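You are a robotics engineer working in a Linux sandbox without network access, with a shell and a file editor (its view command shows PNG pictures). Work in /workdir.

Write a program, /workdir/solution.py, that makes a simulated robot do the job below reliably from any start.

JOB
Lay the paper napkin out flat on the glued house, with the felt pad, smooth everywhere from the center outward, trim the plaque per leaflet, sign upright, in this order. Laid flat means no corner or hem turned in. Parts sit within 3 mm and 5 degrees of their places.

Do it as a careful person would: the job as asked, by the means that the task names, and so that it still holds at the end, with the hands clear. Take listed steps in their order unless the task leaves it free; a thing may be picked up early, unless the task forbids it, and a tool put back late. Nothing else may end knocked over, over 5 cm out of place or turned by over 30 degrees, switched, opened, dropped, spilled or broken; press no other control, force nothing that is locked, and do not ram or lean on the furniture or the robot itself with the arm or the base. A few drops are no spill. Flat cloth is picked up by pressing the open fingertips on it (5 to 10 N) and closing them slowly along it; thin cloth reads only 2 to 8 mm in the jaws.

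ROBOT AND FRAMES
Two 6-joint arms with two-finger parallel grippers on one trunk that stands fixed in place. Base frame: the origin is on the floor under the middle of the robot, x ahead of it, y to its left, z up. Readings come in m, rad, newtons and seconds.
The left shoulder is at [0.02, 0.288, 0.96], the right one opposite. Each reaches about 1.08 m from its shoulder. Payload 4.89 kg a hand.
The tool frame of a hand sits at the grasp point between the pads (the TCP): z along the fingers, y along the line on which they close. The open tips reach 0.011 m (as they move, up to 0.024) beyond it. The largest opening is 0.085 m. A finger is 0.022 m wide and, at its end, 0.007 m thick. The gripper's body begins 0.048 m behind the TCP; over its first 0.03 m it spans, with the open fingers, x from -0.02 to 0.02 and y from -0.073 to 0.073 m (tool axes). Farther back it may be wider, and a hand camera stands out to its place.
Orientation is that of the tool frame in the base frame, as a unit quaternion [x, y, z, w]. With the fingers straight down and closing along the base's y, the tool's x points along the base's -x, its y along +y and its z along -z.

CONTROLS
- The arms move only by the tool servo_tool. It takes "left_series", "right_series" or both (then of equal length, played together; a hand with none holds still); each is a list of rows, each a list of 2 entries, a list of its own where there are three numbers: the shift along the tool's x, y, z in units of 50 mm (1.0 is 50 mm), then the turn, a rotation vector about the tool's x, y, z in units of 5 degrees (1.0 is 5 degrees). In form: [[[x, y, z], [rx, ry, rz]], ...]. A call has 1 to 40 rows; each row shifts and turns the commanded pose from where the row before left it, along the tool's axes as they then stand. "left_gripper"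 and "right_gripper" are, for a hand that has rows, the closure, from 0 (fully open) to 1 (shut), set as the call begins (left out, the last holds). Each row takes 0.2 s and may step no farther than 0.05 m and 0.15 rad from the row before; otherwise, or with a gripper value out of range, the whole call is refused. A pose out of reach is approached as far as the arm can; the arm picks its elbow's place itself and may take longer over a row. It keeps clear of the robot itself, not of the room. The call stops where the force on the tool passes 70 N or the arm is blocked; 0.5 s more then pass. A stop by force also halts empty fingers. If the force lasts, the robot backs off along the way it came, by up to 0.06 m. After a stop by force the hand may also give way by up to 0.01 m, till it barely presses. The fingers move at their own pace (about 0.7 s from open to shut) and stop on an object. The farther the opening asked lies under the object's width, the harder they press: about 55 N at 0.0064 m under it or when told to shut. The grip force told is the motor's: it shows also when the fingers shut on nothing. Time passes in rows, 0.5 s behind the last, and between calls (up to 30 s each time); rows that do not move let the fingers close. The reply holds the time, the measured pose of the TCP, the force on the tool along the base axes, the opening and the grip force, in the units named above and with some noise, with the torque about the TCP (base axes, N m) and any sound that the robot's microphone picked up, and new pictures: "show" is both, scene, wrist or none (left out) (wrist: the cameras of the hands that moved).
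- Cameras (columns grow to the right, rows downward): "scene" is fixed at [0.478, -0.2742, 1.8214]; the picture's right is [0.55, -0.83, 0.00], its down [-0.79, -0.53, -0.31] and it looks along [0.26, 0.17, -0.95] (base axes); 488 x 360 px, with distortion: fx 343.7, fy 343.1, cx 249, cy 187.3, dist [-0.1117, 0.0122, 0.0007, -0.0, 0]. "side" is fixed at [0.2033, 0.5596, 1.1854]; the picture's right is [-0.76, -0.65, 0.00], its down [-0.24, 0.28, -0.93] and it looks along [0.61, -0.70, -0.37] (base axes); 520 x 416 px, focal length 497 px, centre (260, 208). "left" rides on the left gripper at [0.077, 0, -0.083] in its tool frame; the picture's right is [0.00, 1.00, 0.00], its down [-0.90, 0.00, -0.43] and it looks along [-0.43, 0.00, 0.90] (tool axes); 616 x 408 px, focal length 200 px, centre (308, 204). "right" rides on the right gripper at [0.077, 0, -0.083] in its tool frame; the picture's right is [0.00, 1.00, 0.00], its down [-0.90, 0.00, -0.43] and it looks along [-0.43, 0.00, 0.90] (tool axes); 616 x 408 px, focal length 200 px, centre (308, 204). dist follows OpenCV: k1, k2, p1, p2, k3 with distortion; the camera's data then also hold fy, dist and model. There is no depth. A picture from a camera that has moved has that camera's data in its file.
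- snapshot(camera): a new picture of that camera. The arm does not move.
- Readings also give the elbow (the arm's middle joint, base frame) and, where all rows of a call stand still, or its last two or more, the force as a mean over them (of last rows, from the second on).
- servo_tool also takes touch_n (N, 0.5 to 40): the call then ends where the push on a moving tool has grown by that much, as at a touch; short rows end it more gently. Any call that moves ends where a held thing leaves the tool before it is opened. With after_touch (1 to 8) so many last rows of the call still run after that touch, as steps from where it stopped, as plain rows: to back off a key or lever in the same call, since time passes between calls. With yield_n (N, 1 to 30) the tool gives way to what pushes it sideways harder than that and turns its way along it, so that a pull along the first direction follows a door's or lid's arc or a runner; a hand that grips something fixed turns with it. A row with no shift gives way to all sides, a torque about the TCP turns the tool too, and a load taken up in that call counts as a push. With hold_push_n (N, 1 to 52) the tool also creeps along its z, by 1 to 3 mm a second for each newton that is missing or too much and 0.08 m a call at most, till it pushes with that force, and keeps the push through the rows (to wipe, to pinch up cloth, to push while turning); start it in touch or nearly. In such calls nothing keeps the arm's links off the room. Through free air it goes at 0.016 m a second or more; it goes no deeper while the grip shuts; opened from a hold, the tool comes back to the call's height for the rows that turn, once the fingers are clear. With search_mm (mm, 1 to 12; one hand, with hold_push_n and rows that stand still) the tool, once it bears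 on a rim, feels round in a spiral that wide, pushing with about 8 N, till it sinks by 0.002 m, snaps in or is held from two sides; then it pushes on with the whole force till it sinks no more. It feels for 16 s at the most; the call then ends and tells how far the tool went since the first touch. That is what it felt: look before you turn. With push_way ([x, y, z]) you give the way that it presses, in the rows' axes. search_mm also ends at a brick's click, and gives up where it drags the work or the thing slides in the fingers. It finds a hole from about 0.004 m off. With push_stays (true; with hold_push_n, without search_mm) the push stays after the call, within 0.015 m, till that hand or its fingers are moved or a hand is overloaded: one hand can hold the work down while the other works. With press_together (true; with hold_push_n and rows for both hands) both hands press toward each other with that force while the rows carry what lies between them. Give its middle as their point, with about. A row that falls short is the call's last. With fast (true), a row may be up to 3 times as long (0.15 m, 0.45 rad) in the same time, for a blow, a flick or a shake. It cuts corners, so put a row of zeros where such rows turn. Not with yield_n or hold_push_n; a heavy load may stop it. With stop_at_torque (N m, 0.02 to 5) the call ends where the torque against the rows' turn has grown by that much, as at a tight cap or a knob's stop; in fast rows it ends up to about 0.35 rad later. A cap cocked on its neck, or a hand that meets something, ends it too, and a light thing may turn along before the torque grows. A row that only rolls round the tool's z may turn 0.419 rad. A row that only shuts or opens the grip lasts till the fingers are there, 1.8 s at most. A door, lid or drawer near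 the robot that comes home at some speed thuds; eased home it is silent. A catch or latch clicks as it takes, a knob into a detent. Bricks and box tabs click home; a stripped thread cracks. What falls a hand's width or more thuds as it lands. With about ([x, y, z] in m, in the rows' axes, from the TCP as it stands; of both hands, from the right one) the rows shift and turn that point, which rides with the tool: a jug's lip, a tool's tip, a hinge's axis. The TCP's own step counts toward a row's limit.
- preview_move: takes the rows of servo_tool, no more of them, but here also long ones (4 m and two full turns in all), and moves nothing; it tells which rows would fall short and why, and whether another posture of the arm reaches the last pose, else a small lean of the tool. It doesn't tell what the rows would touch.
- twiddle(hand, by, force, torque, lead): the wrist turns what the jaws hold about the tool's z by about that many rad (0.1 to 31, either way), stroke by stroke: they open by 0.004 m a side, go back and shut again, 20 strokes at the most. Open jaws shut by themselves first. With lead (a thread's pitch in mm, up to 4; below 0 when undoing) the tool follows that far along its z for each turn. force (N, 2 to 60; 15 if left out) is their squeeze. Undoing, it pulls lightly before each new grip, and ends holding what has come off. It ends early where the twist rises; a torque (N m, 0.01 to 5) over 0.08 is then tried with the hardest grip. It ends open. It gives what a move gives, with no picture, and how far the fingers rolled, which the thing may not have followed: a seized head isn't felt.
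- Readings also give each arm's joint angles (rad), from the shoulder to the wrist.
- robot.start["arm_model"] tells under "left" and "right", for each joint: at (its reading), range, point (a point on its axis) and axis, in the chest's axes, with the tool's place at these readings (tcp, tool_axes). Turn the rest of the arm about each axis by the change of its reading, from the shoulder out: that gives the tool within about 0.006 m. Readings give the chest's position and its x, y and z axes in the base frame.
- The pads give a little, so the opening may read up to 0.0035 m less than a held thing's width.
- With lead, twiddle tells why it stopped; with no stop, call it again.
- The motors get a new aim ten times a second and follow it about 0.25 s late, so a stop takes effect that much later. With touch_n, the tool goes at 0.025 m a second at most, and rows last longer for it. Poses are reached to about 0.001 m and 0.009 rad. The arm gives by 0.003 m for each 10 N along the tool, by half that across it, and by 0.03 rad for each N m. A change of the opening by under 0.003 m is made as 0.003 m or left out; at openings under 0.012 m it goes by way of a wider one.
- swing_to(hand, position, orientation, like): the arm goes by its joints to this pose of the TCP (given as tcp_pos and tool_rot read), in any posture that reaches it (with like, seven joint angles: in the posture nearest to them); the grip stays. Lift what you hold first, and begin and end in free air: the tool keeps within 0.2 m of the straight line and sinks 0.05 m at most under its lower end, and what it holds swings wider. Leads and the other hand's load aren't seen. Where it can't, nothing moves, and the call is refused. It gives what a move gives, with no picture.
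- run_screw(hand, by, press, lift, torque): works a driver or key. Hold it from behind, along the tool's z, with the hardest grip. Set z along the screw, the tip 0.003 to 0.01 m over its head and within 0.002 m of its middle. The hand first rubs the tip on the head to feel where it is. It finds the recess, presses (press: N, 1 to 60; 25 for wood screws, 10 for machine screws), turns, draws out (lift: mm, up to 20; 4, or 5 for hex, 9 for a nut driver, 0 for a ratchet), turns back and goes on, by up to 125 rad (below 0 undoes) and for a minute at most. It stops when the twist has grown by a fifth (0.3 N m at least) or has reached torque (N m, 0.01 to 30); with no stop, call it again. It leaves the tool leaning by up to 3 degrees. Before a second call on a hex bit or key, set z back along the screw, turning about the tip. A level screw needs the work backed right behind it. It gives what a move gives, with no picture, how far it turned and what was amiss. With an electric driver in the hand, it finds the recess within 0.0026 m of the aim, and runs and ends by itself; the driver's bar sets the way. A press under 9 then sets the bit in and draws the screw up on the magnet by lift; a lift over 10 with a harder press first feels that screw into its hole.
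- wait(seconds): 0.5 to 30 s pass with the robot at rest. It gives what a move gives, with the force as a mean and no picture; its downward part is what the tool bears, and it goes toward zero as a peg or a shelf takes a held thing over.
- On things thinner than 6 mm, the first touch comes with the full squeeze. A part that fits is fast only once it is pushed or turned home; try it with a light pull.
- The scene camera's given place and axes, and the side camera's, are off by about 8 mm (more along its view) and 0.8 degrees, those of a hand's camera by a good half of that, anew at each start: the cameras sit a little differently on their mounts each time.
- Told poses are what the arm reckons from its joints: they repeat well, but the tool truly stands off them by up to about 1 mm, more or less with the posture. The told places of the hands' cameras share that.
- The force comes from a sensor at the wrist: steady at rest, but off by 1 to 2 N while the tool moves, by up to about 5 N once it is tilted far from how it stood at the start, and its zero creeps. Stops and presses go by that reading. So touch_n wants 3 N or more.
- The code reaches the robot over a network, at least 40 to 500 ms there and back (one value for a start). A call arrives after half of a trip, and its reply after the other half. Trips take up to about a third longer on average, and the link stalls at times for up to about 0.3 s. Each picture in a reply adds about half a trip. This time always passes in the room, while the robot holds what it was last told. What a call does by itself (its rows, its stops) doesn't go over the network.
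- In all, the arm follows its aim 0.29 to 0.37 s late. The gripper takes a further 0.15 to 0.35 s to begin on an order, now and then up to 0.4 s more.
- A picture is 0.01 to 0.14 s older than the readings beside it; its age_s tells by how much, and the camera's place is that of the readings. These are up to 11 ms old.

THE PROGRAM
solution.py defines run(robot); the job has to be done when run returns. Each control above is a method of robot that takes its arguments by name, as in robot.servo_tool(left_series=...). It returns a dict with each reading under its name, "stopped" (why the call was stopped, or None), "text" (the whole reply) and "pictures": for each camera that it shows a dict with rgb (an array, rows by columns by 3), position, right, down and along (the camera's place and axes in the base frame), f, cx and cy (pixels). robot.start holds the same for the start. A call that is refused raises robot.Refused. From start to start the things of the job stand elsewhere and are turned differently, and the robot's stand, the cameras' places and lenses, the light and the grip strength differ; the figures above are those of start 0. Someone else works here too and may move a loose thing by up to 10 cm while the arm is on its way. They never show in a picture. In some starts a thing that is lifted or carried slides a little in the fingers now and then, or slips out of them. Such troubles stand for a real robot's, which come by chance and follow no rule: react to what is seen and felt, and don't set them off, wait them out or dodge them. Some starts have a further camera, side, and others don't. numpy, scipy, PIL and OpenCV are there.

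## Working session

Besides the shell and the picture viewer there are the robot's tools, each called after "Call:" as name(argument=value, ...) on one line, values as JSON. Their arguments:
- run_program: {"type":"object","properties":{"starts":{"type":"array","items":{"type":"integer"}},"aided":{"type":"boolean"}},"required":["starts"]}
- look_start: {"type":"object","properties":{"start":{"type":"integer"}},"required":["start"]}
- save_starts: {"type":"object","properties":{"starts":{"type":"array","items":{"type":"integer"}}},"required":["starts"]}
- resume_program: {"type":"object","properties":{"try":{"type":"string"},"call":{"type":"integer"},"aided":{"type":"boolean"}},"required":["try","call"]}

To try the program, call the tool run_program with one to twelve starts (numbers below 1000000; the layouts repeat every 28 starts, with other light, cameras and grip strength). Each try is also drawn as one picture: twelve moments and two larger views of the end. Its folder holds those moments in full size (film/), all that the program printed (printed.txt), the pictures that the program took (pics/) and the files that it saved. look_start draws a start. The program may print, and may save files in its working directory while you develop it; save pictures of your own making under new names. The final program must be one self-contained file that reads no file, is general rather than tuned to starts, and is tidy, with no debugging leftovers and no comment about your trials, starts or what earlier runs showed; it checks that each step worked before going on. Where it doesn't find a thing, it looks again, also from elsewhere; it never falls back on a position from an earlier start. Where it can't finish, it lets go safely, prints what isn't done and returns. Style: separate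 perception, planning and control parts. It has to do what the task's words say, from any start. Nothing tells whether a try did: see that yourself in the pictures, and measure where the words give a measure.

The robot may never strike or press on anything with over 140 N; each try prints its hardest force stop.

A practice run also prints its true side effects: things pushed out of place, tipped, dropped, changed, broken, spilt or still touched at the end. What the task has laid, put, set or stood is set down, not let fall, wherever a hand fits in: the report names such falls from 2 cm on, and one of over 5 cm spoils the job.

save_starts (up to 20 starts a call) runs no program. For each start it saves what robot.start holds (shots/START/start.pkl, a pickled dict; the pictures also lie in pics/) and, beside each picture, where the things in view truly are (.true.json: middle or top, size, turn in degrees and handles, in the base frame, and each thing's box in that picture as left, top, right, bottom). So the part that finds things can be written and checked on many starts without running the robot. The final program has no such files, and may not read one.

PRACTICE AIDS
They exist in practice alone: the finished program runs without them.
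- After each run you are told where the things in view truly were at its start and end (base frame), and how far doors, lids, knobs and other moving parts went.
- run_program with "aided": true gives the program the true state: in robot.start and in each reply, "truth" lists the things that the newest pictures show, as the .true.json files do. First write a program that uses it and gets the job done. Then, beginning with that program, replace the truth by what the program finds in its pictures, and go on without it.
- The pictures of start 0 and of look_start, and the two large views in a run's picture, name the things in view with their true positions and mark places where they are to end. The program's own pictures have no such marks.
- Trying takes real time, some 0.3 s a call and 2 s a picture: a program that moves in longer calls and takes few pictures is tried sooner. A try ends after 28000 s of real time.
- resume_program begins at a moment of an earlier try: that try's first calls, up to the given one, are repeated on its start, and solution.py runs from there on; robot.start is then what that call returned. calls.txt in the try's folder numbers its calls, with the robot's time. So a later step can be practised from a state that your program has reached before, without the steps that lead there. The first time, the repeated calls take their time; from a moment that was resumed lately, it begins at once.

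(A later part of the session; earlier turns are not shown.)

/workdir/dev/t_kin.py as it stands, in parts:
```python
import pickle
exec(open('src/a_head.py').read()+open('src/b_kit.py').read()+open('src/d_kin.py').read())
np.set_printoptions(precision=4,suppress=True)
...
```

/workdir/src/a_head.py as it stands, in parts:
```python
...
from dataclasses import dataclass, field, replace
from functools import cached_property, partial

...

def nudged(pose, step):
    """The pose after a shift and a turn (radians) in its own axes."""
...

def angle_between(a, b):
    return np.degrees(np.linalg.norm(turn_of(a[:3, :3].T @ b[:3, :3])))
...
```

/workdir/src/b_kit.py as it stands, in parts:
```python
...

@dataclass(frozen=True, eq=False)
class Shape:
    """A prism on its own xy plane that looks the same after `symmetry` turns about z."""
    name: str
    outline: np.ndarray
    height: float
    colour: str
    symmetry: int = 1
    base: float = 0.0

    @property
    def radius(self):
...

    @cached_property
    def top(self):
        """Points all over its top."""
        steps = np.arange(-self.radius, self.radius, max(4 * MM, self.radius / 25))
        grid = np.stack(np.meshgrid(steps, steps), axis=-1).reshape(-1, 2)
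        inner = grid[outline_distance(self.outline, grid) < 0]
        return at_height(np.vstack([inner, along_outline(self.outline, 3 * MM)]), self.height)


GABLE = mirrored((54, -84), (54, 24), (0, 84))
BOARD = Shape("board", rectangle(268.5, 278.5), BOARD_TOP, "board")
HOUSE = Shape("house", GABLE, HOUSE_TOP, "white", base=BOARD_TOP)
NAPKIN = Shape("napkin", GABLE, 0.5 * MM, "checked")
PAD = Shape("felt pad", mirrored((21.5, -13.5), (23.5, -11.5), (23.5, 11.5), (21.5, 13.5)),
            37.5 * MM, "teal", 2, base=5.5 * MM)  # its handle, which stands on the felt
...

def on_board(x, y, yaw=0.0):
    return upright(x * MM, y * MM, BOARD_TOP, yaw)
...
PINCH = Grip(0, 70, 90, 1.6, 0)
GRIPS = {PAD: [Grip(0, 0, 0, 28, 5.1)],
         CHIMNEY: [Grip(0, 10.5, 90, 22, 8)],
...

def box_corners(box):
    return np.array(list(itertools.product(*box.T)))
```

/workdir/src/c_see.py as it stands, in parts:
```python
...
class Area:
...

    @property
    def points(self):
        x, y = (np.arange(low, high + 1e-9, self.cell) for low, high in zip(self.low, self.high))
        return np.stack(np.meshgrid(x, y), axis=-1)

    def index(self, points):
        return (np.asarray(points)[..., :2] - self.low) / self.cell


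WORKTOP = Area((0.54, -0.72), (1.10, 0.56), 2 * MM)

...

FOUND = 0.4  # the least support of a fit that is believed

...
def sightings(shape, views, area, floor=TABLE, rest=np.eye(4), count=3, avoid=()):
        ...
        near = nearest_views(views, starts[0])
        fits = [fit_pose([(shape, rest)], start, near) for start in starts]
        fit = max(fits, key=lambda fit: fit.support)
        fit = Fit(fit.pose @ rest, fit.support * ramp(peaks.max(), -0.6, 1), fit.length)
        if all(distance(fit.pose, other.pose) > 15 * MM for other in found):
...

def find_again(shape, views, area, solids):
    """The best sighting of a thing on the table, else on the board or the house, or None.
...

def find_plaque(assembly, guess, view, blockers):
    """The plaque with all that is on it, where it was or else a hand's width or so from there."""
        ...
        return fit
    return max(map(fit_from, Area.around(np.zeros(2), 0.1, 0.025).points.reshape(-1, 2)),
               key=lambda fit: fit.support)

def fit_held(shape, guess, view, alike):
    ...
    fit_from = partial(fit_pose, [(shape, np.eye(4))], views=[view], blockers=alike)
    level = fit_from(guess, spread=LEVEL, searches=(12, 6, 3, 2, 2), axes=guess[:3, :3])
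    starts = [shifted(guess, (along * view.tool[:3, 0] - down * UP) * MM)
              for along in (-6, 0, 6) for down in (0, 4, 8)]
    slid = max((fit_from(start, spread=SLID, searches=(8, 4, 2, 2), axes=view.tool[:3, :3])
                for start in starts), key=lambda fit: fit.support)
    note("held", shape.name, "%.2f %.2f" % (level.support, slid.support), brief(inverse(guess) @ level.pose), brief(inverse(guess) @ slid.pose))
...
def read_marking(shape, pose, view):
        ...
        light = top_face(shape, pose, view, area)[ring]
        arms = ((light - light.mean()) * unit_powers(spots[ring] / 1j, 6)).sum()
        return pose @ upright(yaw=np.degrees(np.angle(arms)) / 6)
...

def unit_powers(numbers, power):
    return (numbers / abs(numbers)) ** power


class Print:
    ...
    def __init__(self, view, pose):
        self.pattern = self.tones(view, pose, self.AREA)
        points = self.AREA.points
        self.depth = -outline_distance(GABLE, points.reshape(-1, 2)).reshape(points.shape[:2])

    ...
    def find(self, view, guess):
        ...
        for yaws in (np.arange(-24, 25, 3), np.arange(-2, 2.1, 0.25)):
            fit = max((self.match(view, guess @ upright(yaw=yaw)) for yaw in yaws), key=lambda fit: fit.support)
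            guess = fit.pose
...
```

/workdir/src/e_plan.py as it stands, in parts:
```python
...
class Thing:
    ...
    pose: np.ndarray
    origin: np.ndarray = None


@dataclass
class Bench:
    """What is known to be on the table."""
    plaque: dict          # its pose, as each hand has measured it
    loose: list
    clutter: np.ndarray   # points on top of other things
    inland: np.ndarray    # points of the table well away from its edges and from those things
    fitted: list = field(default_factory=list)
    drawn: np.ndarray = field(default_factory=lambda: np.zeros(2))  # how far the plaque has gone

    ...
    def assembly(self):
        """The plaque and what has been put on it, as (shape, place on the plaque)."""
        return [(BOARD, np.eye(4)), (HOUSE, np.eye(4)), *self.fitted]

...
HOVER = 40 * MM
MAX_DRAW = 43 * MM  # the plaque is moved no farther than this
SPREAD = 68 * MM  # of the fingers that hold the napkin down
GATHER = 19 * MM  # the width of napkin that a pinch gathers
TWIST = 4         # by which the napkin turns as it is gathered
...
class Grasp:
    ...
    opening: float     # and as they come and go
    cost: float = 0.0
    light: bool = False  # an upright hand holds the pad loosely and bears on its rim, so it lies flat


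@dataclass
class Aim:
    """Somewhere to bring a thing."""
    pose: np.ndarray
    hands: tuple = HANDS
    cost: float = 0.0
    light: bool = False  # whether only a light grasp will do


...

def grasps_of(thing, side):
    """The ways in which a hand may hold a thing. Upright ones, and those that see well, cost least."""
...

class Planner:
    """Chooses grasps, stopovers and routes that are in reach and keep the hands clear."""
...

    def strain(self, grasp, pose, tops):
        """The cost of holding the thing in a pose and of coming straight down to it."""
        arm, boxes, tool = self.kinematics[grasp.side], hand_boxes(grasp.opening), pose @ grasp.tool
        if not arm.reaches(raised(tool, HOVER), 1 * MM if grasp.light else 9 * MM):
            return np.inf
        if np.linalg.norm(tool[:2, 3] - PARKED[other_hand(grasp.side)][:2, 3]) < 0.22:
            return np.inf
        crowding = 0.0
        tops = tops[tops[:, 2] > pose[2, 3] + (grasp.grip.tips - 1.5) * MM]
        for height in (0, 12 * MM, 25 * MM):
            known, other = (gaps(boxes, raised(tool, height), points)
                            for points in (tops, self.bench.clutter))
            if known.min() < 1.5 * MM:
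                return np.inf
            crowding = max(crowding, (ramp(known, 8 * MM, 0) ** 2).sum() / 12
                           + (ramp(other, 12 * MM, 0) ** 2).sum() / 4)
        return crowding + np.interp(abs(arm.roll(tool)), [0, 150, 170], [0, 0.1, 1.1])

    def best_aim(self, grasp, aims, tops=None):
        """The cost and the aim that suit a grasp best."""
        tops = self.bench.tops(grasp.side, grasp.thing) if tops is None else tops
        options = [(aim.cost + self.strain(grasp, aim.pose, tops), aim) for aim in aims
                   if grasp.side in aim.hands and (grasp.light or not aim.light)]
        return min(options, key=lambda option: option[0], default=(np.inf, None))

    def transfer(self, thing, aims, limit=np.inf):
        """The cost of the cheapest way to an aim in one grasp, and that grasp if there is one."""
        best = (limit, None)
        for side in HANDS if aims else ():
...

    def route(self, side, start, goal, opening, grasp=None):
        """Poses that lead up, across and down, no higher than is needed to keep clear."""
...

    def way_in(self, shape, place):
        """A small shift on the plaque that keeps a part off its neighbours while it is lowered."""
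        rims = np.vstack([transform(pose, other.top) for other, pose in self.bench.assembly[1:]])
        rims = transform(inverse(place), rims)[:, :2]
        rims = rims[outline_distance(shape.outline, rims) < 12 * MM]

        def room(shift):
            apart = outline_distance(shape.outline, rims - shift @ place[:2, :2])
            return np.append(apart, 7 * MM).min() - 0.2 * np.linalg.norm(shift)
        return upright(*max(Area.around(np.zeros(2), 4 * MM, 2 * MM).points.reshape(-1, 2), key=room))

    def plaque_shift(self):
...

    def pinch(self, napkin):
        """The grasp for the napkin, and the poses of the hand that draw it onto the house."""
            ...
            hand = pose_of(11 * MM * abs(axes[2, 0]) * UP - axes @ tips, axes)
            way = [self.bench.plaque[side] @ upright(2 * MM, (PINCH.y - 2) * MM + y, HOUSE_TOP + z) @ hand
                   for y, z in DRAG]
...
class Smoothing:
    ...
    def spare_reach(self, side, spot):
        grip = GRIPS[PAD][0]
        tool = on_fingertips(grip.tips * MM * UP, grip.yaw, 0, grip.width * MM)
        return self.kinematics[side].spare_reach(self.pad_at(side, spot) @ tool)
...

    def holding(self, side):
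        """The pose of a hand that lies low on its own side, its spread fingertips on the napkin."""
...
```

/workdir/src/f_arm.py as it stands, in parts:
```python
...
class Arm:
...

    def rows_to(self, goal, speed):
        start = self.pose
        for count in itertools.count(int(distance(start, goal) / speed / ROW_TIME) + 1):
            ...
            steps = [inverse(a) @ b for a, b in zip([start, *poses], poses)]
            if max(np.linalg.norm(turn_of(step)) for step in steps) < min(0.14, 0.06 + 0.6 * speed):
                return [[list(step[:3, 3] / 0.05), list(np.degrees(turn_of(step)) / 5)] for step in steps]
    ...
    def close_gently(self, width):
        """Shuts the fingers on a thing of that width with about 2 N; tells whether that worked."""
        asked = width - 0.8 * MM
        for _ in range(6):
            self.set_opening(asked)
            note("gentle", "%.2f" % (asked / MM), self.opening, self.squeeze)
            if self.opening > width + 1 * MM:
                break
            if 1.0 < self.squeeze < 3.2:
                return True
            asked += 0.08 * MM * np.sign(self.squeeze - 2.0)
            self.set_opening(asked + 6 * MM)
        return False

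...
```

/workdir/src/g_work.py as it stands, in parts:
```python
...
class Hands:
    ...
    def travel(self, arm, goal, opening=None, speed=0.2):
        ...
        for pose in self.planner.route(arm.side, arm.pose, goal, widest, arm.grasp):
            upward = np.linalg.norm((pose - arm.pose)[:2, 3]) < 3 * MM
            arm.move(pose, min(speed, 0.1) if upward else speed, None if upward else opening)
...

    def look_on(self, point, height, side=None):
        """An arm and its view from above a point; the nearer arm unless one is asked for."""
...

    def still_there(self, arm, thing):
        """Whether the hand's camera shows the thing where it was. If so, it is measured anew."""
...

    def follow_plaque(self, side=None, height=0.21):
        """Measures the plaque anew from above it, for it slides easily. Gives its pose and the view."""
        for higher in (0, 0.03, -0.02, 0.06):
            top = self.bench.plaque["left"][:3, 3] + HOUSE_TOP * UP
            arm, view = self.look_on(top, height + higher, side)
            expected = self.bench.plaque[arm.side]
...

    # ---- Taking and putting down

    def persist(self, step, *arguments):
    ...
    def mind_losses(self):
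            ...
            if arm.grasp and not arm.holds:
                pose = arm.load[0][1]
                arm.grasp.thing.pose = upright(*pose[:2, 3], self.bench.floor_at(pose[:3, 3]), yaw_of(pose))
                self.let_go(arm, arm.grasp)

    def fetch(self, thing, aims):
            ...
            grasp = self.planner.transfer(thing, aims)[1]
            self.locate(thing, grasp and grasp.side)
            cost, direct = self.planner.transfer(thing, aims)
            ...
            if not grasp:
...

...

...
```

View /workdir/v/a.png

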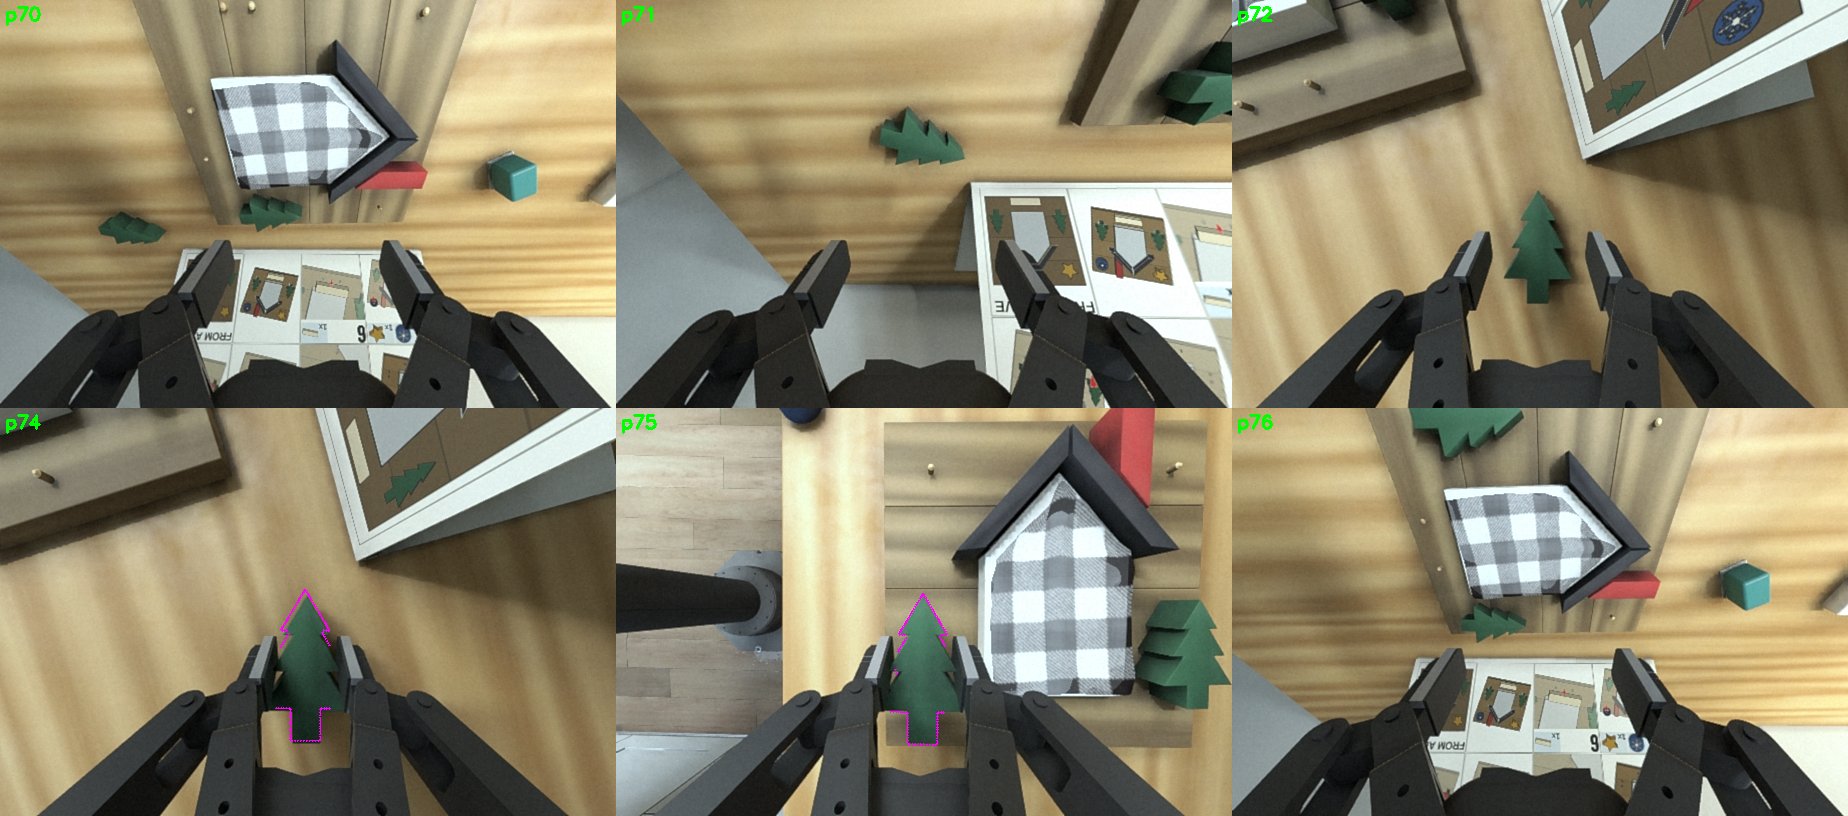

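```bash
cd /workdir; cat > /tmp/e1.py <<'E'
exec(open('/workdir/dev/ed.py').read())
# ---- kit
sub('b_kit.py','''    @cached_property
    def top(self):''','''    @cached_property
    def rests(self):
        """Its poses on a floor: upright, and then toppled onto each long side with its length along x."""
        rests = [np.eye(4)]
        for a, b in zip(self.outline, np.roll(self.outline, -1, axis=0)):
            if np.linalg.norm(b - a) > 40 * MM and self.height > 10 * MM:
                along = np.append(unit(b - a), 0)
                axes = np.array([along, -UP, np.cross(UP, along)])
                low, high = np.percentile(self.corners @ axes.T, (0, 100), axis=0)
                rests.append(pose_of(-low - (high - low) / 2 * (1 - UP), axes))
        return rests

    @cached_property
    def top(self):''')
cut('b_kit.py','def on_board(','LOOSE =','''@dataclass(frozen=True, eq=False)
class Place:
    """Where a trimming belongs on the plaque, whose y points to the roof's ridge."""
    shape: Shape
    pose: np.ndarray


PLACES = [Place(shape, upright(x * MM, y * MM, BOARD_TOP, yaw)) for shape, x, y, yaw in (
    (CHIMNEY, 47.1, 93, 0), (SLAT, 34.8, 62.5, -48), (SLAT, -34.8, 62.5, 48), (TREE, 102, -51, 0),
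    (TREE, -102, -51, 0), (DISC, 104, 98, 0), (STAR, -95, 98, 0), (SIGN, 0, -120, 0))]  # in order
''')
sub('b_kit.py','GRIPS = {PAD: [Grip(0, 0, 0, 28, 5.1)],','''RIM_GRIP = Grip(0, 0, 0, 28, 5.1)  # the fingertips bear on the rim of the pad's felt
GRIPS = {PAD: [Grip(x, 0, 0, 28, 12, abs(x) / 10) for x in (0, -13, 13)],''')
sub('b_kit.py','''def box_corners(box):
    return np.array(list(itertools.product(*box.T)))''','''def box_corners(box):
    return np.array(list(itertools.product(*box.T)))


def box_points(box, spacing):
    """Points all over the faces of a box."""
    steps = [np.linspace(low, high, int((high - low) / spacing) + 2) for low, high in box.T]
    points = np.array(list(itertools.product(*steps)))
    return points[((points == box[0]) | (points == box[1])).any(1)]''')
sub('a_head.py','''def nudged(pose, step):''','''def backed(pose, length):
    """The pose of a hand that has gone back along its fingers."""
    return pose @ upright(z=-length)


def nudged(pose, step):''')
sub('a_head.py','''def angle_between(a, b):''','''def level_distance(a, b):
    return np.linalg.norm(a[:2, 3] - b[:2, 3])


def angle_between(a, b):''')
# ---- perception
sub('c_see.py','''SLID = ''','''ANYHOW = np.array([10 * MM, 10 * MM, 10 * MM, 0.3, 0.3, 0.3])
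SLID = ''')
cut('c_see.py','def find_again(','def find_plaque(','''def find_again(shape, views, area, solids, sure=0.7):
    """Sightings of a thing in any of its rests on the table, the board or the house, the best first.

    `solids` are the (shape, pose) of the board, the house and then all the other things.
    A sighting with the support `sure` ends the search.
    """
    found = []
    for rest, (level, floor) in itertools.product(shape.rests, enumerate((0, BOARD_TOP, HOUSE_TOP))):
        for fit in sightings(shape, views, area, TABLE + floor, rest, 2, avoid=solids[level:]):
            under, pose = solids[max(level - 1, 0)]
            if not level or outline_distance(under.outline, (inverse(pose) @ fit.pose)[None, :2, 3]) < 0:
                found.append(fit)
        if any(fit.support > sure for fit in found):
            break
    note("again", shape.name, [("%.2f t%.0f" % (fit.support, tilt_of(fit.pose)), truth_error(shape, fit.pose)) for fit in sorted(found, key=lambda fit: -fit.support)[:2]])
    return sorted(found, key=lambda fit: -fit.support)


def find_upset(shape, views, area, solids):
    """The best fit, in views from several sides, of a thing that may have toppled or lean on something."""
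    alike = [(other, pose) for other, pose in solids if other is shape]
    fit_from = partial(fit_pose, [(shape, np.eye(4))], views=views, blockers=alike)
    starts = [fit.pose for fit in find_again(shape, views, area, solids, sure=1)[:5]]
    level = best_fit(fit_from(start) for start in starts)
    free = best_fit(fit_from(raised(start, height), spread=ANYHOW, searches=(14, 10, 6, 4, 2, 2))
                    for start in starts for height in (0, 8 * MM))
    note("upset %.2f %.2f" % (level.support, free.support), truth_error(shape, level.pose), truth_error(shape, free.pose), "%.0f %.0f" % (tilt_of(level.pose), tilt_of(free.pose)))
    return free if free.support > level.support + 0.1 else level


''')
sub('c_see.py','''FOUND = 0.4''','''def best_fit(fits):
    return max(fits, key=lambda fit: fit.support, default=Fit(np.eye(4), 0.0, 0))


FOUND = 0.4''')
sub('c_see.py','''        fits = [fit_pose([(shape, rest)], start, near) for start in starts]
        fit = max(fits, key=lambda fit: fit.support)
''','''        fit = best_fit(fit_pose([(shape, rest)], start, near) for start in starts)
''')
sub('c_see.py','''    return max(map(fit_from, Area.around(np.zeros(2), 0.1, 0.025).points.reshape(-1, 2)),
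               key=lambda fit: fit.support)''','''    return best_fit(map(fit_from, Area.around(np.zeros(2), 0.1, 0.025).spots))''')
sub('c_see.py','''    def index(self, points):''','''    @property
    def spots(self):
        return self.points.reshape(-1, 2)

    def index(self, points):''')
sub('c_see.py','''searches=(12, 6, 3, 2, 2), axes=guess[:3, :3])''','''searches=(12, 6, 3, 2, 2))''')
sub('c_see.py','''    slid = max((fit_from(start, spread=SLID, searches=(8, 4, 2, 2), axes=view.tool[:3, :3])
                for start in starts), key=lambda fit: fit.support)''','''    slid = best_fit(fit_from(start, spread=SLID, searches=(8, 4, 2, 2), axes=view.tool[:3, :3])
                    for start in starts)''')
sub('c_see.py','''            fit = max((self.match(view, guess @ upright(yaw=yaw)) for yaw in yaws), key=lambda fit: fit.support)''','''            fit = best_fit(self.match(view, guess @ upright(yaw=yaw)) for yaw in yaws)''')
sub('c_see.py','''        points = self.AREA.points
        self.depth = -outline_distance(GABLE, points.reshape(-1, 2)).reshape(points.shape[:2])''','''        self.depth = -outline_distance(GABLE, self.AREA.spots).reshape(self.pattern.shape)''')
sub('c_see.py','''def unit_powers(numbers, power):
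    return (numbers / abs(numbers)) ** power
''','''def tell_underside(shape, pose, view):
    """The pose of a toppled thing, or its twin with top and bottom swapped, whichever the view shows.

    Peg holes and the pad's felt are on the bottom, and the sign's letters are on top.
    """
    if shape is CHIMNEY:
        return pose
    faces_top = transform(inverse(pose), view.pose[:3, 3])[2] > shape.height
    inner = shape.top[outline_distance(shape.outline, shape.top[:, :2]) < -2.5 * MM, :2]
    spots = (inner[:, None] + Area.around(np.zeros(2), 1 * MM, 1 * MM).spots).reshape(-1, 2)
    face = transform(pose, at_height(spots, shape.height if faces_top else shape.base))
    stains = sample(view.likeness(shape.colour), view.project(face[None])) < 0.5
    shows_top = stains.mean() > 0.08 if shape is SIGN else not stains.any()
    note("underside", faces_top, shows_top, "%.3f" % stains.mean())
    swap = pose_of((shape.base + shape.height) * UP, turned([0, np.pi, 0]))
    return pose if shows_top == faces_top else pose @ swap


def sits(place, plaque, view, fitted):
    """Whether the view shows a trimming in its place."""
    shape, expected = place.shape, plaque @ place.pose
    before = [(other.shape, plaque @ other.pose) for other in fitted if other is not place]
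    fit = fit_pose([(shape, np.eye(4))], expected, [view], searches=(6, 4, 2, 2), blockers=before)
    pose = read_marking(shape, fit.pose, view)
    note("  sits", shape.name[:4], "%.2f %d" % (fit.support, fit.length), brief(inverse(expected) @ pose), truth_place(shape, place.pose))
    turn = angle_between(nearest_turned([pose @ turn for turn in shape.turns], expected), expected)
    return fit.support > FOUND and distance(pose, expected) < 3.5 * MM and turn < 3.5
''')
sub('c_see.py','''        arms = ((light - light.mean()) * unit_powers(spots[ring] / 1j, 6)).sum()''','''        arms = ((light - light.mean()) * np.exp(6j * np.angle(spots[ring] / 1j))).sum()''')
# ---- planning
sub('e_plan.py','''    origin: np.ndarray = None
''','''    origin: np.ndarray = None
    upset: bool = False  # it has fallen, and may lie in any way

    @property
    def rest(self):
        """The one of its shape's rests that it lies nearest to."""
        return max(self.shape.rests, key=lambda rest: rest[2, :3] @ self.pose[2, :3])

    @property
    def toppled(self):
        return tilt_of(self.rest) > 45
''')
sub('e_plan.py','''        return [(BOARD, np.eye(4)), (HOUSE, np.eye(4)), *self.fitted]''','''        return [(BOARD, np.eye(4)), (HOUSE, np.eye(4)), *((place.shape, place.pose) for place in self.fitted)]''')
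sub('e_plan.py','''    fitted: list = field(default_factory=list)
''','''    fitted: list = field(default_factory=list)  # the places that are filled
''')
sub('e_plan.py','''    cost: float = 0.0
    light: bool = False  # an upright hand holds the pad loosely and bears on its rim, so it lies flat
''','''    cost: float = 0.0
    up: np.ndarray = field(default_factory=UP.copy)  # in the thing's axes

    @property
    def light(self):
        """Whether it holds the pad loosely and bears on its rim, so that the felt can lie flat."""
        return self.grip is RIM_GRIP

    def over(self, pose, height):
        """The pose of the hand on its way down to the thing in a pose."""
        return pose @ pose_of(height * self.up) @ self.tool
''')
sub('e_plan.py','''    light: bool = False  # whether only a light grasp will do''','''    light: bool = False  # whether it takes a light grasp''')
cut('e_plan.py','def grasps_of(','class Planner:','''def grasps_of(thing, side, rest=np.eye(4)):
    """The ways in which a hand may take a thing in a rest. Upright ones that see well cost least."""
    shape = thing.shape
    if tilt_of(rest) < 45:
        flips = (0, 180) if shape.symmetry % 2 else (0,)
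        ways = [*itertools.product(GRIPS[shape], flips, LEANS, shape.turns),
                *((RIM_GRIP, 0, 0, turn) for turn in shape.turns if shape is PAD)]
    else:
        length = np.ptp(transform(rest, shape.corners)[:, 0]) / MM
        width = (shape.height - shape.base) / MM
        grips = [Grip(share * length, 0, 0, width, 3) for share in (-0.3, -0.15, 0, 0.15, 0.3)]
        ways = itertools.product(grips, (0, 180), LEANS, [inverse(rest)])
    for grip, flip, lean, frame in ways:
        width = grip.width * MM
        tool = on_fingertips(grip.tips * MM * UP, grip.yaw + flip, lean, width)
        middle = transform(tool, (tip_reach(width) - 8 * MM) * UP)
        tool = frame @ shifted(tool, (np.array([grip.x, grip.y, 0]) * MM - middle) * (1 - UP))
        cost = grip.cost + (lean / 20) ** 2 + (lean > 0) * lean / 25 + abs(lean) / 40
        for play, extra in ((20 * MM, 0.0), (11 * MM, 0.5)):
            yield Grasp(side, thing, grip, tool, width, min(width + play, 84 * MM), cost + extra, frame[:3, 2])


''')
cut('e_plan.py','    def strain(','    def transfer(','''    def strain(self, grasp, pose, tops):
        """The cost of holding the thing in a pose and of coming down to it; a tight way costs much."""
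        arm, boxes, tool = self.kinematics[grasp.side], hand_boxes(grasp.opening), pose @ grasp.tool
        if not arm.reaches(raised(tool, HOVER), 1 * MM):
            return np.inf
        if level_distance(tool, PARKED[other_hand(grasp.side)]) < 0.22:
            return np.inf
        tips = transform(tool, np.array([[-11 * MM, 0, 0], [11 * MM, 0, 0]]) + tip_reach(grasp.width) * UP)
        tops = tops[tops[:, 2] > tips[:, 2].min() - 1.5 * MM]
        crowding = 0.0
        for height in (0, 12 * MM, 25 * MM):
            known, other = (gaps(boxes, grasp.over(pose, height), points)
                            for points in (tops, self.bench.clutter))
            if known.min() < -1 * MM:
                return np.inf
            crowding = max(crowding, (ramp(known, 8 * MM, 0) ** 2).sum() / 12 + 8 * (known.min() < 1.5 * MM)
                           + (ramp(other, 12 * MM, 0) ** 2).sum() / 4)
        stretched = not grasp.light and arm.spare_reach(raised(tool, HOVER)) < 9 * MM
        return crowding + 8 * stretched + np.interp(abs(arm.roll(tool)), [0, 150, 170], [0, 0.1, 1.1])

    def best_aim(self, grasp, aims, tops=None):
        """The cost and the aim that suit a grasp best."""
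        tops = self.bench.tops(grasp.side, grasp.thing) if tops is None else tops
        options = [(aim.cost + self.strain(grasp, aim.pose, tops), aim) for aim in aims
                   if grasp.side in aim.hands and (grasp.light or not aim.light)]
        return min(options, key=lambda option: option[0], default=(np.inf, None))

''')
sub('e_plan.py','''    def route(self, side''','''    def handover(self, thing):
        """For a toppled thing: the grasp that lifts it, the other hand's, and its pose as it is passed."""
        pairs, spots = [], list(self.free_spots(thing))
        for side in HANDS:
            tops = self.bench.tops(side, thing)
            seconds = list(grasps_of(thing, other_hand(side)))[::2]
            for first in grasps_of(thing, side, thing.rest):
                cost = first.cost + self.strain(first, thing.pose, tops)
                pairs += [(cost + second.cost, first, second) for second in seconds
                          if cost < np.inf and not second.light]
        for _, first, second in sorted(pairs, key=lambda pair: pair[0]):
            if hands_apart(first, second):
                for spot in spots:
                    pose = self.meeting(first, second, spot)
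                    if pose is not None:
                        return first, second, pose
        raise Trouble(f"there is no way to stand the {thing.shape.name} up")

    def meeting(self, first, second, spot):
        """The thing's pose above a spot with both hands on it, each leaning to its own side, or None."""
        left, right = (grasp.tool for grasp in sorted((first, second), key=lambda grasp: grasp.side))
        across, up = unit(right[:3, 2] - left[:3, 2]), -unit(right[:3, 2] + left[:3, 2])
        axes = np.array([np.cross(across, up), across, up])
        pose = pose_of(np.append(spot, TABLE + PASSING) - axes @ (left + right)[:3, 3] / 2, axes)
        points = np.vstack([self.bench.tops(but=first.thing), self.bench.clutter])
        for grasp, length in itertools.product((first, second), (0, STANDOFF)):
            tool = backed(pose @ grasp.tool, length)
            if (not self.kinematics[grasp.side].reaches(tool)
                    or gaps(hand_boxes(grasp.opening), tool, points).min() < 10 * MM):
                return None
        return pose

    def route(self, side''')
sub('e_plan.py','''class Planner:''','''@lru_cache(maxsize=None)
def hand_skin(opening):
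    return np.vstack([box_points(box, 9 * MM) for box in hand_boxes(opening)])


def hands_apart(first, second):
    """Whether two hands on one thing keep clear of each other, also as they come and go."""
    if distance(backed(first.tool, 0.1), backed(second.tool, 0.1)) < 0.14:
        return False
    boxes, skin = hand_boxes(second.opening), hand_skin(first.width + RELEASE)
    return all(gaps(boxes, inverse(backed(first.tool, a)) @ backed(second.tool, b), skin, 6 * MM).min() > 5 * MM
               for a, b in ((0, 0), (0, 20 * MM), (20 * MM, 0), (0, 45 * MM), (45 * MM, 0)))


class Planner:''')
sub('e_plan.py','''MAX_DRAW =''','''RELEASE = 7 * MM    # by which the fingers open to let go
PASSING = 120 * MM  # the height at which a thing goes from hand to hand
STANDOFF = 90 * MM  # from which a hand comes to it there
MAX_DRAW =''')
sub('a_head.py','cached_property, partial','cached_property, lru_cache, partial')
sub('e_plan.py','''    def way_in(self, shape, place):
        """A small shift on the plaque that keeps a part off its neighbours while it is lowered."""
        rims = np.vstack([transform(pose, other.top) for other, pose in self.bench.assembly[1:]])
        rims = transform(inverse(place), rims)[:, :2]
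        rims = rims[outline_distance(shape.outline, rims) < 12 * MM]

        def room(shift):
            apart = outline_distance(shape.outline, rims - shift @ place[:2, :2])
            return np.append(apart, 7 * MM).min() - 0.2 * np.linalg.norm(shift)
        return upright(*max(Area.around(np.zeros(2), 4 * MM, 2 * MM).points.reshape(-1, 2), key=room))
''','''    def way_in(self, place):
        """A pose on the plaque just beside a place that keeps a part off its neighbours as it comes down."""
        rims = np.vstack([transform(pose, other.top) for other, pose in self.bench.assembly[1:]])
        rims = transform(inverse(place.pose), rims)[:, :2]
        rims = rims[outline_distance(place.shape.outline, rims) < 12 * MM]

        def room(shift):
            apart = outline_distance(place.shape.outline, rims - shift @ place.pose[:2, :2])
            return np.append(apart, 7 * MM).min() - 0.2 * np.linalg.norm(shift)
        return upright(*max(Area.around(np.zeros(2), 4 * MM, 2 * MM).spots, key=room)) @ place.pose
''')
sub('e_plan.py','2 * MM).points.reshape(-1, 2)','2 * MM).spots')
sub('e_plan.py','''    def pinch(self, napkin):''','''    def swivel(self, napkin):
        """A hand, and the poses of its fingertips that slide the napkin round to lie as the house does."""
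        centre, turn = upright(*Smoothing.CENTRE), yaw_of(inverse(napkin.pose) @ self.bench.plaque["left"])
        rim = at_height(along_outline(GABLE, 8 * MM) - Smoothing.CENTRE, 0)
        others = cKDTree(np.vstack([self.bench.tops(but=napkin), self.bench.clutter])[:, :2])
        options = []
        for shift, angle in itertools.product(Area.around(np.zeros(2), 48 * MM, 6 * MM).spots,
                                              (turn, turn - 360 * np.sign(turn))):
            slide = [shifted(napkin.pose @ centre, (*share * shift, 0)) for share in (0, 0.5, 1)]
            way = slide + [slide[-1] @ upright(yaw=yaw) for yaw in np.linspace(0, angle, 25)[1:]]
            room = others.query(np.vstack([transform(pose, rim) for pose in way[1:]])[:, :2],
                                distance_upper_bound=0.03)[0].min()
            cost = np.linalg.norm(shift) + 5 * max(10 * MM - room, 0) + 0.3 * MM * abs(angle)
            options.append((cost, [way[0], *way[2::6]]))
        for _, way in sorted(options, key=lambda option: option[0]):
            for side, yaw in itertools.product(HANDS, (90, -90, 0, 180)):
                arm = self.kinematics[side]
                poses = [pose @ on_fingertips(np.zeros(3), yaw, 0, SWIVEL) for pose in way]
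                if (all(arm.reaches(raised(pose, HOVER), 3 * MM) for pose in poses)
                        and abs(np.diff([arm.roll(pose) for pose in poses])).max() < 100):
                    note("swivel", side, yaw, (way[1] - way[0])[:2, 3] / MM, "%.0f cost %.0f" % (turn, _ / MM))
                    return side, poses
        raise Trouble("the napkin is out of reach")

    def pinch(self, napkin):''')
sub('e_plan.py','''GATHER =''','''SWIVEL = 50 * MM  # and of those that turn it on the table
GATHER =''')
sub('e_plan.py','(PINCH.y - 2) * MM + y','(PINCH.y - 1) * MM + y')
sub('e_plan.py','''        grip = GRIPS[PAD][0]
        tool = on_fingertips(grip.tips * MM * UP, grip.yaw, 0, grip.width * MM)''','''        tool = on_fingertips(RIM_GRIP.tips * MM * UP, RIM_GRIP.yaw, 0, RIM_GRIP.width * MM)''')
cut('e_plan.py','    def holding(','','''    def holding(self, side, centre):
        """The pose and the opening of a hand that lies low on its side, its fingertips on the napkin.

        They stand well inside the napkin's border, as told by where its centre lies.
        """
        outward = self.toward(side)
        along, opening = ((0, -14 * MM), SPREAD) if abs(outward[0]) > 0.5 else ((0, 0), 44 * MM)
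        spot = np.append(centre + along + 38 * MM * outward, HOUSE_TOP)
        return self.bench.plaque[side] @ on_fingertips(spot, heading(outward), -62, opening), opening
''')
E
python3 /tmp/e1.py && cat > /tmp/e2.py <<'E'
exec(open('/workdir/dev/ed.py').read())
# ---- arm
sub('f_arm.py','''            if self.opening > width + 1 * MM:
                break
            if 1.0 < self.squeeze < 3.2:
                return True
            asked += 0.08 * MM * np.sign(self.squeeze - 2.0)
            self.set_opening(asked + 6 * MM)
        return False''','''            caught = self.opening > width + 0.3 * MM
            if not caught and 1.0 < self.squeeze < 3.2:
                return True
            asked += 0 if caught else 0.08 * MM * np.sign(self.squeeze - 2.0)
            self.set_opening(asked + 6 * MM)
            if caught:
                self.play(self.rows_to(raised(self.pose, 1 * MM), 0.01))
        return False''')
sub('f_arm.py','''        """Shuts the fingers on a thing of that width with about 2 N; tells whether that worked."""''','''        """Shuts the fingers on a thing of that width with about 2 N; tells whether that worked.

        Fingertips that catch on a wider foot are brought a little higher.
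        """''')
# ---- work
sub('g_work.py','''            upward = np.linalg.norm((pose - arm.pose)[:2, 3]) < 3 * MM''','''            upward = level_distance(pose, arm.pose) < 3 * MM''')
cut('g_work.py','    def look_on(','    def still_there(','''    def look_on(self, point, height, side=None, yaw=0.0, lean=0.0):
        """An arm and its view from above a point; the nearer arm unless one is asked for."""
        side = side or HANDS[int(point[1] < 0.04)]
        for side in (side, other_hand(side)):
            pose = viewpoint(self.arms[side].kinematics, point, height, yaw, lean)
            if pose is not None:
                arm = self.alone(side)
                self.travel(arm, pose, None if arm.grasp else FULL_OPENING)
                return arm, arm.look()
        raise Trouble("a spot is out of sight")

    def locate(self, thing, side=None):
        """Measures from near by where a thing lies, and gives that view. If need be it is sought."""
        shape = thing.shape
        for attempt in range(5):
            expected = thing.pose
            view = self.look_on(expected[:3, 3], 0.20 + 0.02 * attempt, side)[1]
            fit = best_fit(find_again(shape, [view], Area.around(expected[:3, 3], 0.16, 2 * MM),
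                                      self.bench.solids(but=thing), 1 if thing.upset else 0.7))
            doubt = thing.upset or fit.support < FOUND or tilt_of(fit.pose) > 1 or fit.pose[2, 3] > TABLE + MM
            if doubt and fit.support > 0.15 and shape is not NAPKIN:
                if self.study(thing, fit.pose):
                    return view
            elif fit.support > FOUND:
                pose = nearest_turned([fit.pose @ turn for turn in shape.turns], expected)
                thing.pose = read_marking(shape, pose, view)
                if distance(thing.pose, expected) < 40 * MM:
                    return view
                continue
            self.search(thing, attempt)
            side = None
        raise Trouble(f"the {shape.name} was not found")

    def study(self, thing, guess):
        """Looks from three sides on a thing that may lie in any way; tells whether it was made out."""
        middle = transform(guess, thing.shape.corners.mean(0))
        views = [self.look_on(middle, 0.19, None, yaw, lean)[1] for yaw, lean in ((-70, 20), (70, 20), (0, 0))]
        fit = find_upset(thing.shape, views, Area.around(middle, 0.1, 2 * MM), self.bench.solids(but=thing))
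        if fit.support < FOUND:
            return False
        thing.pose = fit.pose
        if thing.toppled:
            view = self.look_on(middle, 0.16, None, (heading(fit.pose[:2, 2]) + 90) % 180 - 90, 30)[1]
            thing.pose = tell_underside(thing.shape, fit.pose, view)
        else:
            thing.pose = read_marking(thing.shape, fit.pose, views[-1])
        return True

    def search(self, thing, attempt):
        """Looks all over the table for a thing that isn't where it was thought to be."""
        for side in HANDS:
            self.park(side)
        fit = best_fit(find_again(thing.shape, self.sweep(attempt % 3), WORKTOP, self.bench.solids()))
        if fit.support > 0.3:
            thing.pose = fit.pose

''')
sub('g_work.py','''    def follow_plaque(self, side=None, height=0.21):
        """Measures the plaque anew from above it, for it slides easily. Gives its pose and the view."""
        for higher in (0, 0.03, -0.02, 0.06):
            top = self.bench.plaque["left"][:3, 3] + HOUSE_TOP * UP
''','''    def follow_plaque(self, side=None, height=0.21, spot=(0, 0)):
        """Measures the plaque anew from above a spot of it, for it slides easily. Gives pose and view."""
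        for higher in (0, 0.03, -0.02, 0.06):
            top = transform(self.bench.plaque["left"], (*spot, HOUSE_TOP))
''')
sub('g_work.py','''    # ---- Taking and putting down
''','''    def hover(self, arm, place_of):
        """Brings the thing in hand above the plaque, and measures both anew.

        `place_of` gives the hand's pose there from what is known of them.
        """
        for _ in range(3):
            self.travel(arm, raised(place_of(), HOVER), speed=0.12)
            view, plaque = arm.look(), self.bench.plaque[arm.side]
            self.check_hold(arm, view)
            fit = fit_pose(self.bench.assembly, plaque, [view], searches=(8, 4, 2, 2), blockers=arm.load)
            note("near", "%.2f" % fit.support, brief(inverse(plaque) @ fit.pose))
            if fit.support > 0.3 and distance(fit.pose, plaque) < 4 * MM:
                return
            if distance(self.follow_plaque(arm.side)[0], plaque) < 2 * MM:
                break
        self.travel(arm, raised(place_of(), HOVER), speed=0.12)
        self.check_hold(arm)

    # ---- Taking and putting down
''')
sub('g_work.py','''                pose = arm.load[0][1]
                arm.grasp.thing.pose = upright(*pose[:2, 3], self.bench.floor_at(pose[:3, 3]), yaw_of(pose))
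                self.let_go(arm, arm.grasp)
''','''                thing, pose = arm.grasp.thing, arm.load[0][1]
                thing.pose = upright(*pose[:2, 3], self.bench.floor_at(pose[:3, 3]), yaw_of(pose))
                thing.upset = True
                self.let_go(arm, arm.grasp)
''')
sub('g_work.py','''            self.locate(thing, grasp and grasp.side)
''','''            self.locate(thing, grasp and grasp.side)
            if thing.toppled:
                self.stand_up(thing)
                continue
''')
cut('g_work.py','    def take(','    def grip(','''    def take(self, grasp):
        """Takes a thing and lifts it a little. False if it has moved or wasn't caught."""
        arm, thing = self.alone(grasp.side), grasp.thing
        above = thing.shape.height - grasp.grip.tips * MM + 12 * MM
        self.travel(arm, grasp.over(thing.pose, above), grasp.opening, 0.15)
        if self.still_there(arm, thing):
            arm.move(grasp.over(thing.pose, above - 6 * MM), 0.03)
            arm.feel_to(thing.pose @ grasp.tool, 6, 0.025)
            down = distance(arm.pose, thing.pose @ grasp.tool) < 4 * MM
            if down and self.still_there(arm, thing) and self.grip(arm, grasp):
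                if thing.origin is None:
                    thing.origin = thing.pose
                arm.rise(15 * MM, 0.05)
                self.check_hold(arm)
                return True
        self.let_go(arm, grasp)
        return False

    def stand_up(self, thing):
        """Lifts a toppled thing and passes it to the other hand, which can set it down upright."""
        first, second, pose = self.planner.handover(thing)
        giver, taker, lay = self.arms[first.side], self.arms[second.side], thing.pose
        note("pass", first.side, first.grip, second.grip, pose[:3, 3] / MM)
        if not self.take(first):
            return
        self.travel(giver, pose @ first.tool, speed=0.1)
        goal = giver.load[0][1] @ second.tool
        self.travel(taker, backed(goal, STANDOFF), second.opening, 0.15)
        taker.move(backed(goal, 35 * MM), 0.05)
        if not taker.feel_to(goal, 6, 0.025):
            taker.set_opening(0)
        taker.grasp = second
        note("passed", taker.opening, feel(taker, goal), giver.opening)
        keeper, spare = (taker, giver) if taker.holds else (giver, taker)
        width, spare.grasp = spare.grasp.width, None
        spare.set_opening(width + RELEASE)
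        spare.move(backed(spare.pose, STANDOFF), 0.05)
        self.park(spare.side)
        self.set_down(keeper, self.planner.resting_places(thing) if keeper is taker else [Aim(lay)])
        thing.upset = keeper is giver

''')
sub('g_work.py','max(arm.opening, grasp.width) + 7 * MM','max(arm.opening, grasp.width) + RELEASE')
# ---- paper
sub('h_paper.py','HOLD = 6 ','HOLD = 5 ')
sub('h_paper.py','''    def lies_within(self, offset, turn):
        """Whether the napkin is flat, and its centre and its turn are that near to the house's."""
        centre = upright(*self.plan.CENTRE)
        return (self.flat and distance(self.lies @ centre, centre) < offset
                and abs(yaw_of(self.lies)) < turn)
''','''    @property
    def centre(self):
        """Where the napkin's centre lies on the house."""
        return transform(self.lies, (*self.plan.CENTRE, 0))[:2]

    def lies_within(self, offset, turn):
        """Whether the napkin is flat, and its centre and its turn are that near to the house's."""
        return (self.flat and np.linalg.norm(self.centre - self.plan.CENTRE) < offset
                and abs(yaw_of(self.lies)) < turn)
''')
sub('h_paper.py','''        """Measures how the napkin lies on the house, from a second place if it looks creased."""''','''        """Measures how the napkin lies, twice if it looks creased; tells whether it is on the house."""''')
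sub('h_paper.py','''                self.print = self.print or Print(view, self.napkin.pose)
''','''                self.print = self.print or Print(view, self.napkin.pose)
                if angle_between(self.napkin.pose, self.bench.plaque["left"]) > 20:
                    self.swivel()
                    continue
''')
sub('h_paper.py','''    def pinch(self, arm''','''    def swivel(self):
        """Turns the napkin where it lies, for it would curl if it were turned while it hangs."""
        side, poses = self.planner.swivel(self.napkin)
        arm = self.hands.alone(side)
        self.hands.travel(arm, raised(poses[0], HOVER), SWIVEL, 0.15)
        if self.hands.still_there(arm, self.napkin):
            self.slide(arm, poses, SWIVEL, 3)
            self.napkin.pose = poses[-1] @ inverse(poses[0]) @ self.napkin.pose

    def pinch(self, arm''')
cut('h_paper.py','''            start = plaque @ self.lies''','    # ---- Smoothing','''            self.slide(arm, [plaque @ self.lies @ inverse(plaque) @ end, end], SPREAD, RUB)
            self.inspect(side)

    def slide(self, arm, poses, opening, force):
        """Moves the napkin under two fingertips that go through some poses."""
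        self.lay_fingers(arm, poses[0], opening, force)
        for pose in poses[1:]:
            goal = raised(pose, arm.pose[2, 3] - pose[2, 3])
            arm.press_along(force, arm.rows_to(goal, 0.005, turn=0.05) + [STILL])
            note("slide", feel(arm, pose))
        arm.rise(HOVER, 0.05)

    def lay_fingers(self, arm, pose, opening, force, **options):
        """Presses the spread fingertips on the napkin. The sensor's zero shifts with the hand's tilt."""
        self.hands.travel(arm, raised(pose, HOVER), opening, 0.15)
        arm.move(raised(pose, 7 * MM), 0.05, within=1 * MM)
        arm.play([STILL] * 3)
        zero = arm.reading("ft_force")[2]
        if not arm.feel_to(raised(pose, -10 * MM), 3):
            raise Trouble("the fingers don't meet the napkin")
        arm.press(max(force + zero, 1), 1.0, **options)
        note("fingers %.1f" % zero, feel(arm, pose))

''')
sub('f_arm.py','''    def rows_to(self, goal, speed):
''','''    def rows_to(self, goal, speed, turn=0.14):
        """Rows that lead straight to a pose; none turns by more than so many radians."""
''')
sub('f_arm.py','< min(0.14, 0.06 + 0.6 * speed)','< min(turn, 0.06 + 0.6 * speed)')
cut('h_paper.py','    def smooth(self):','    def hand_at(','''    def smooth(self):
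        """Pats the napkin down, rubs each half from the centre outward, and puts the pad back."""
        for side in HANDS:
            self.hands.persist(self.smooth_half, side, self.plan.dabs(side), self.plan.strokes(side))
            self.hands.persist(self.put_pad_down, side)
            if not self.inspect(other_hand(side)):
                raise Trouble("the napkin has come off the house")
        if not self.lies_within(10 * MM, 10):
            print("The napkin doesn't look quite flat and in place after smoothing.")

    def smooth_half(self, side, dabs, strokes):
        """One hand's turn with the pad. Spots are struck off the two lists as they are done."""
        arm = self.hands.fetch(self.pad, self.plan.aims(side))
        self.hands.hover(arm, partial(self.hand_at, arm, self.plan.CENTRE))
        self.pat(arm, dabs)
        self.rub(arm, strokes)
        note("half", peek(1))

    def put_pad_down(self, side):
        """The left hand leaves the pad where the right one can take it; that one puts it back."""
        if side == "right":
            aims = [Aim(self.pad.origin)]
            self.hands.set_down(self.hands.fetch(self.pad, aims), aims)
        elif self.hands.arms[side].grasp:
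            self.hands.set_down(self.hands.arms[side], self.planner.stopovers(self.pad, self.plan.aims("right")))

''')
cut('h_paper.py','    def bring_over(','    def touch_down(')
sub('h_paper.py','''            arm.grasp.light = False
''','''            arm.grasp.grip = replace(RIM_GRIP)
''')
sub('h_paper.py','''            self.lay_fingers(holder, self.plan.holding(holder.side))
            holder.press(HOLD, 1.0, push_stays=True)
''','''            self.lay_fingers(holder, *self.plan.holding(holder.side, self.centre), HOLD, push_stays=True)
''')
sub('h_paper.py','''            start, finish = self.hand_at(arm, self.plan.CENTRE), self.hand_at(arm, end)''','''            start, finish = self.hand_at(arm, self.centre), self.hand_at(arm, end)''')
open('/workdir/src/i_trim.py','w').write('''

class Trimmer:
    """Pushes the trimmings onto their pegs."""

    def __init__(self, hands):
        self.hands, self.bench, self.planner = hands, hands.bench, hands.planner

    def aims(self, place, side="left"):
        return aims_at(place.shape, self.bench.plaque[side] @ place.pose)

    def fill(self, place):
        """Fills a place, and any earlier one that its part has left."""
        for _ in range(6):
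            place_now = next(other for other in PLACES if other not in self.bench.fitted)
            thing = min(self.bench.things(place_now.shape), key=lambda thing: (
                not thing.upset, self.planner.transfer(thing, self.aims(place_now))[0]))
            side = self.hands.persist(self.push_on, thing, place_now)
            if side:
                self.bench.loose.remove(thing)
                self.bench.fitted.append(place_now)
                self.review(side)
            if len(self.bench.fitted) > PLACES.index(place):
                return
        raise Trouble(f"the {place_now.shape.name} doesn't go into its place")

    def review(self, side):
        """Looks whether all fitted parts sit; one that doesn't in two near views is loose again."""
        doubts = dict.fromkeys(reversed(self.bench.fitted), 0)
        while doubts:
            place = next(iter(doubts))
            plaque, view = self.hands.follow_plaque(side, (0.22, 0.18)[doubts[place]], 0.6 * place.pose[:2, 3])
            doubts[place] += 1
            doubts = {other: count for other, count in doubts.items()
                      if not sits(other, plaque, view, self.bench.fitted)}
            if doubts.get(place) == 2:
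                note("ASTRAY", place.shape.name)
                del doubts[place]
                self.bench.fitted.remove(place)
                self.bench.loose.append(Thing(place.shape, plaque @ place.pose, upset=True))

    def push_on(self, thing, place):
        """Gives the side of the hand that got the part home; else it is laid aside for a new grasp."""
        arm = self.hands.fetch(thing, self.aims(place))
        for _ in range(2):
            cost, aim = self.planner.best_aim(arm.grasp, self.aims(place, arm.side))
            if cost == np.inf:
                break
            if self.insert(arm, place, aim.pose):
                self.hands.let_go(arm, arm.grasp)
                return arm.side
            arm.rise(HOVER, 0.04)
            self.hands.check_hold(arm, self.hands.follow_plaque(arm.side)[1])
        self.hands.set_down(arm, self.planner.stopovers(thing, self.aims(place)))
        return None

    def hand_at(self, arm, pose, planned):
        """The pose of the hand when the part in it has a pose on the plaque, turned about as planned."""
        aims = aims_at(arm.grasp.thing.shape, self.bench.plaque[arm.side] @ pose)
        return nearest_turned([aim.pose for aim in aims], planned) @ arm.grasp.tool

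    def insert(self, arm, place, planned):
        """Lowers the part in hand onto its pegs and presses it home; tells whether it went."""
        way_in = partial(self.hand_at, arm, self.planner.way_in(place), planned)
        self.hands.hover(arm, way_in)
        seat, beside = self.hand_at(arm, place.pose, planned), way_in()
        arm.move(raised(beside, HOVER - 4 * MM), 0.03, within=1 * MM)
        if arm.feel_to(raised(beside, 17 * MM), 4, 0.012):
            note("bump", feel(arm, seat))
            return False
        arm.move(raised(seat, 16 * MM), 0.02, within=0.5 * MM)
        arm.feel_to(seat, 4)
        note("touch", feel(arm, seat))
        for search, slack in (({}, 3 * MM), ({"search_mm": 4}, 5.5 * MM)):
            arm.press(12, 1.6, **search)
            note("press", search, feel(arm, seat))
            if arm.pose[2, 3] < seat[2, 3] + slack:
                arm.press(3, 1.0)
                return True
        return False
''')
sub('j_run.py','''f"fitting the {shape.name}" for shape, _ in PLACES''','''f"fitting the {place.shape.name}" for place in PLACES''')
sub('j_run.py','partial(trimmer.fit, *place)','partial(trimmer.fill, place)')
E
python3 /tmp/e2.py && dev/mk.sh; grep -n "light\b" src/e_plan.py src/g_work.py src/f_arm.py src/h_paper.py | cut -c1-150
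```

```text
built
src/e_plan.py:120:    def light(self):
src/e_plan.py:135:    light: bool = False  # whether it takes a light grasp
src/e_plan.py:201:        stretched = not grasp.light and arm.spare_reach(raised(tool, HOVER)) < 9 * MM
src/e_plan.py:208:                   if grasp.side in aim.hands and (grasp.light or not aim.light)]
src/e_plan.py:265:                          if cost < np.inf and not second.light]
src/e_plan.py:464:        return aims_at(PAD, self.pad_at(side, self.CENTRE), hands=(side,), light=True)
src/g_work.py:276:        """Shuts the fingers. In a light grasp they then have to come to rest on the pad's rim."""
src/g_work.py:277:        if not grasp.light:
src/g_work.py:287:        return arm.holds and (arm.holds_lightly or not grasp.light)
src/f_arm.py:55:        if self.grasp.light:
```

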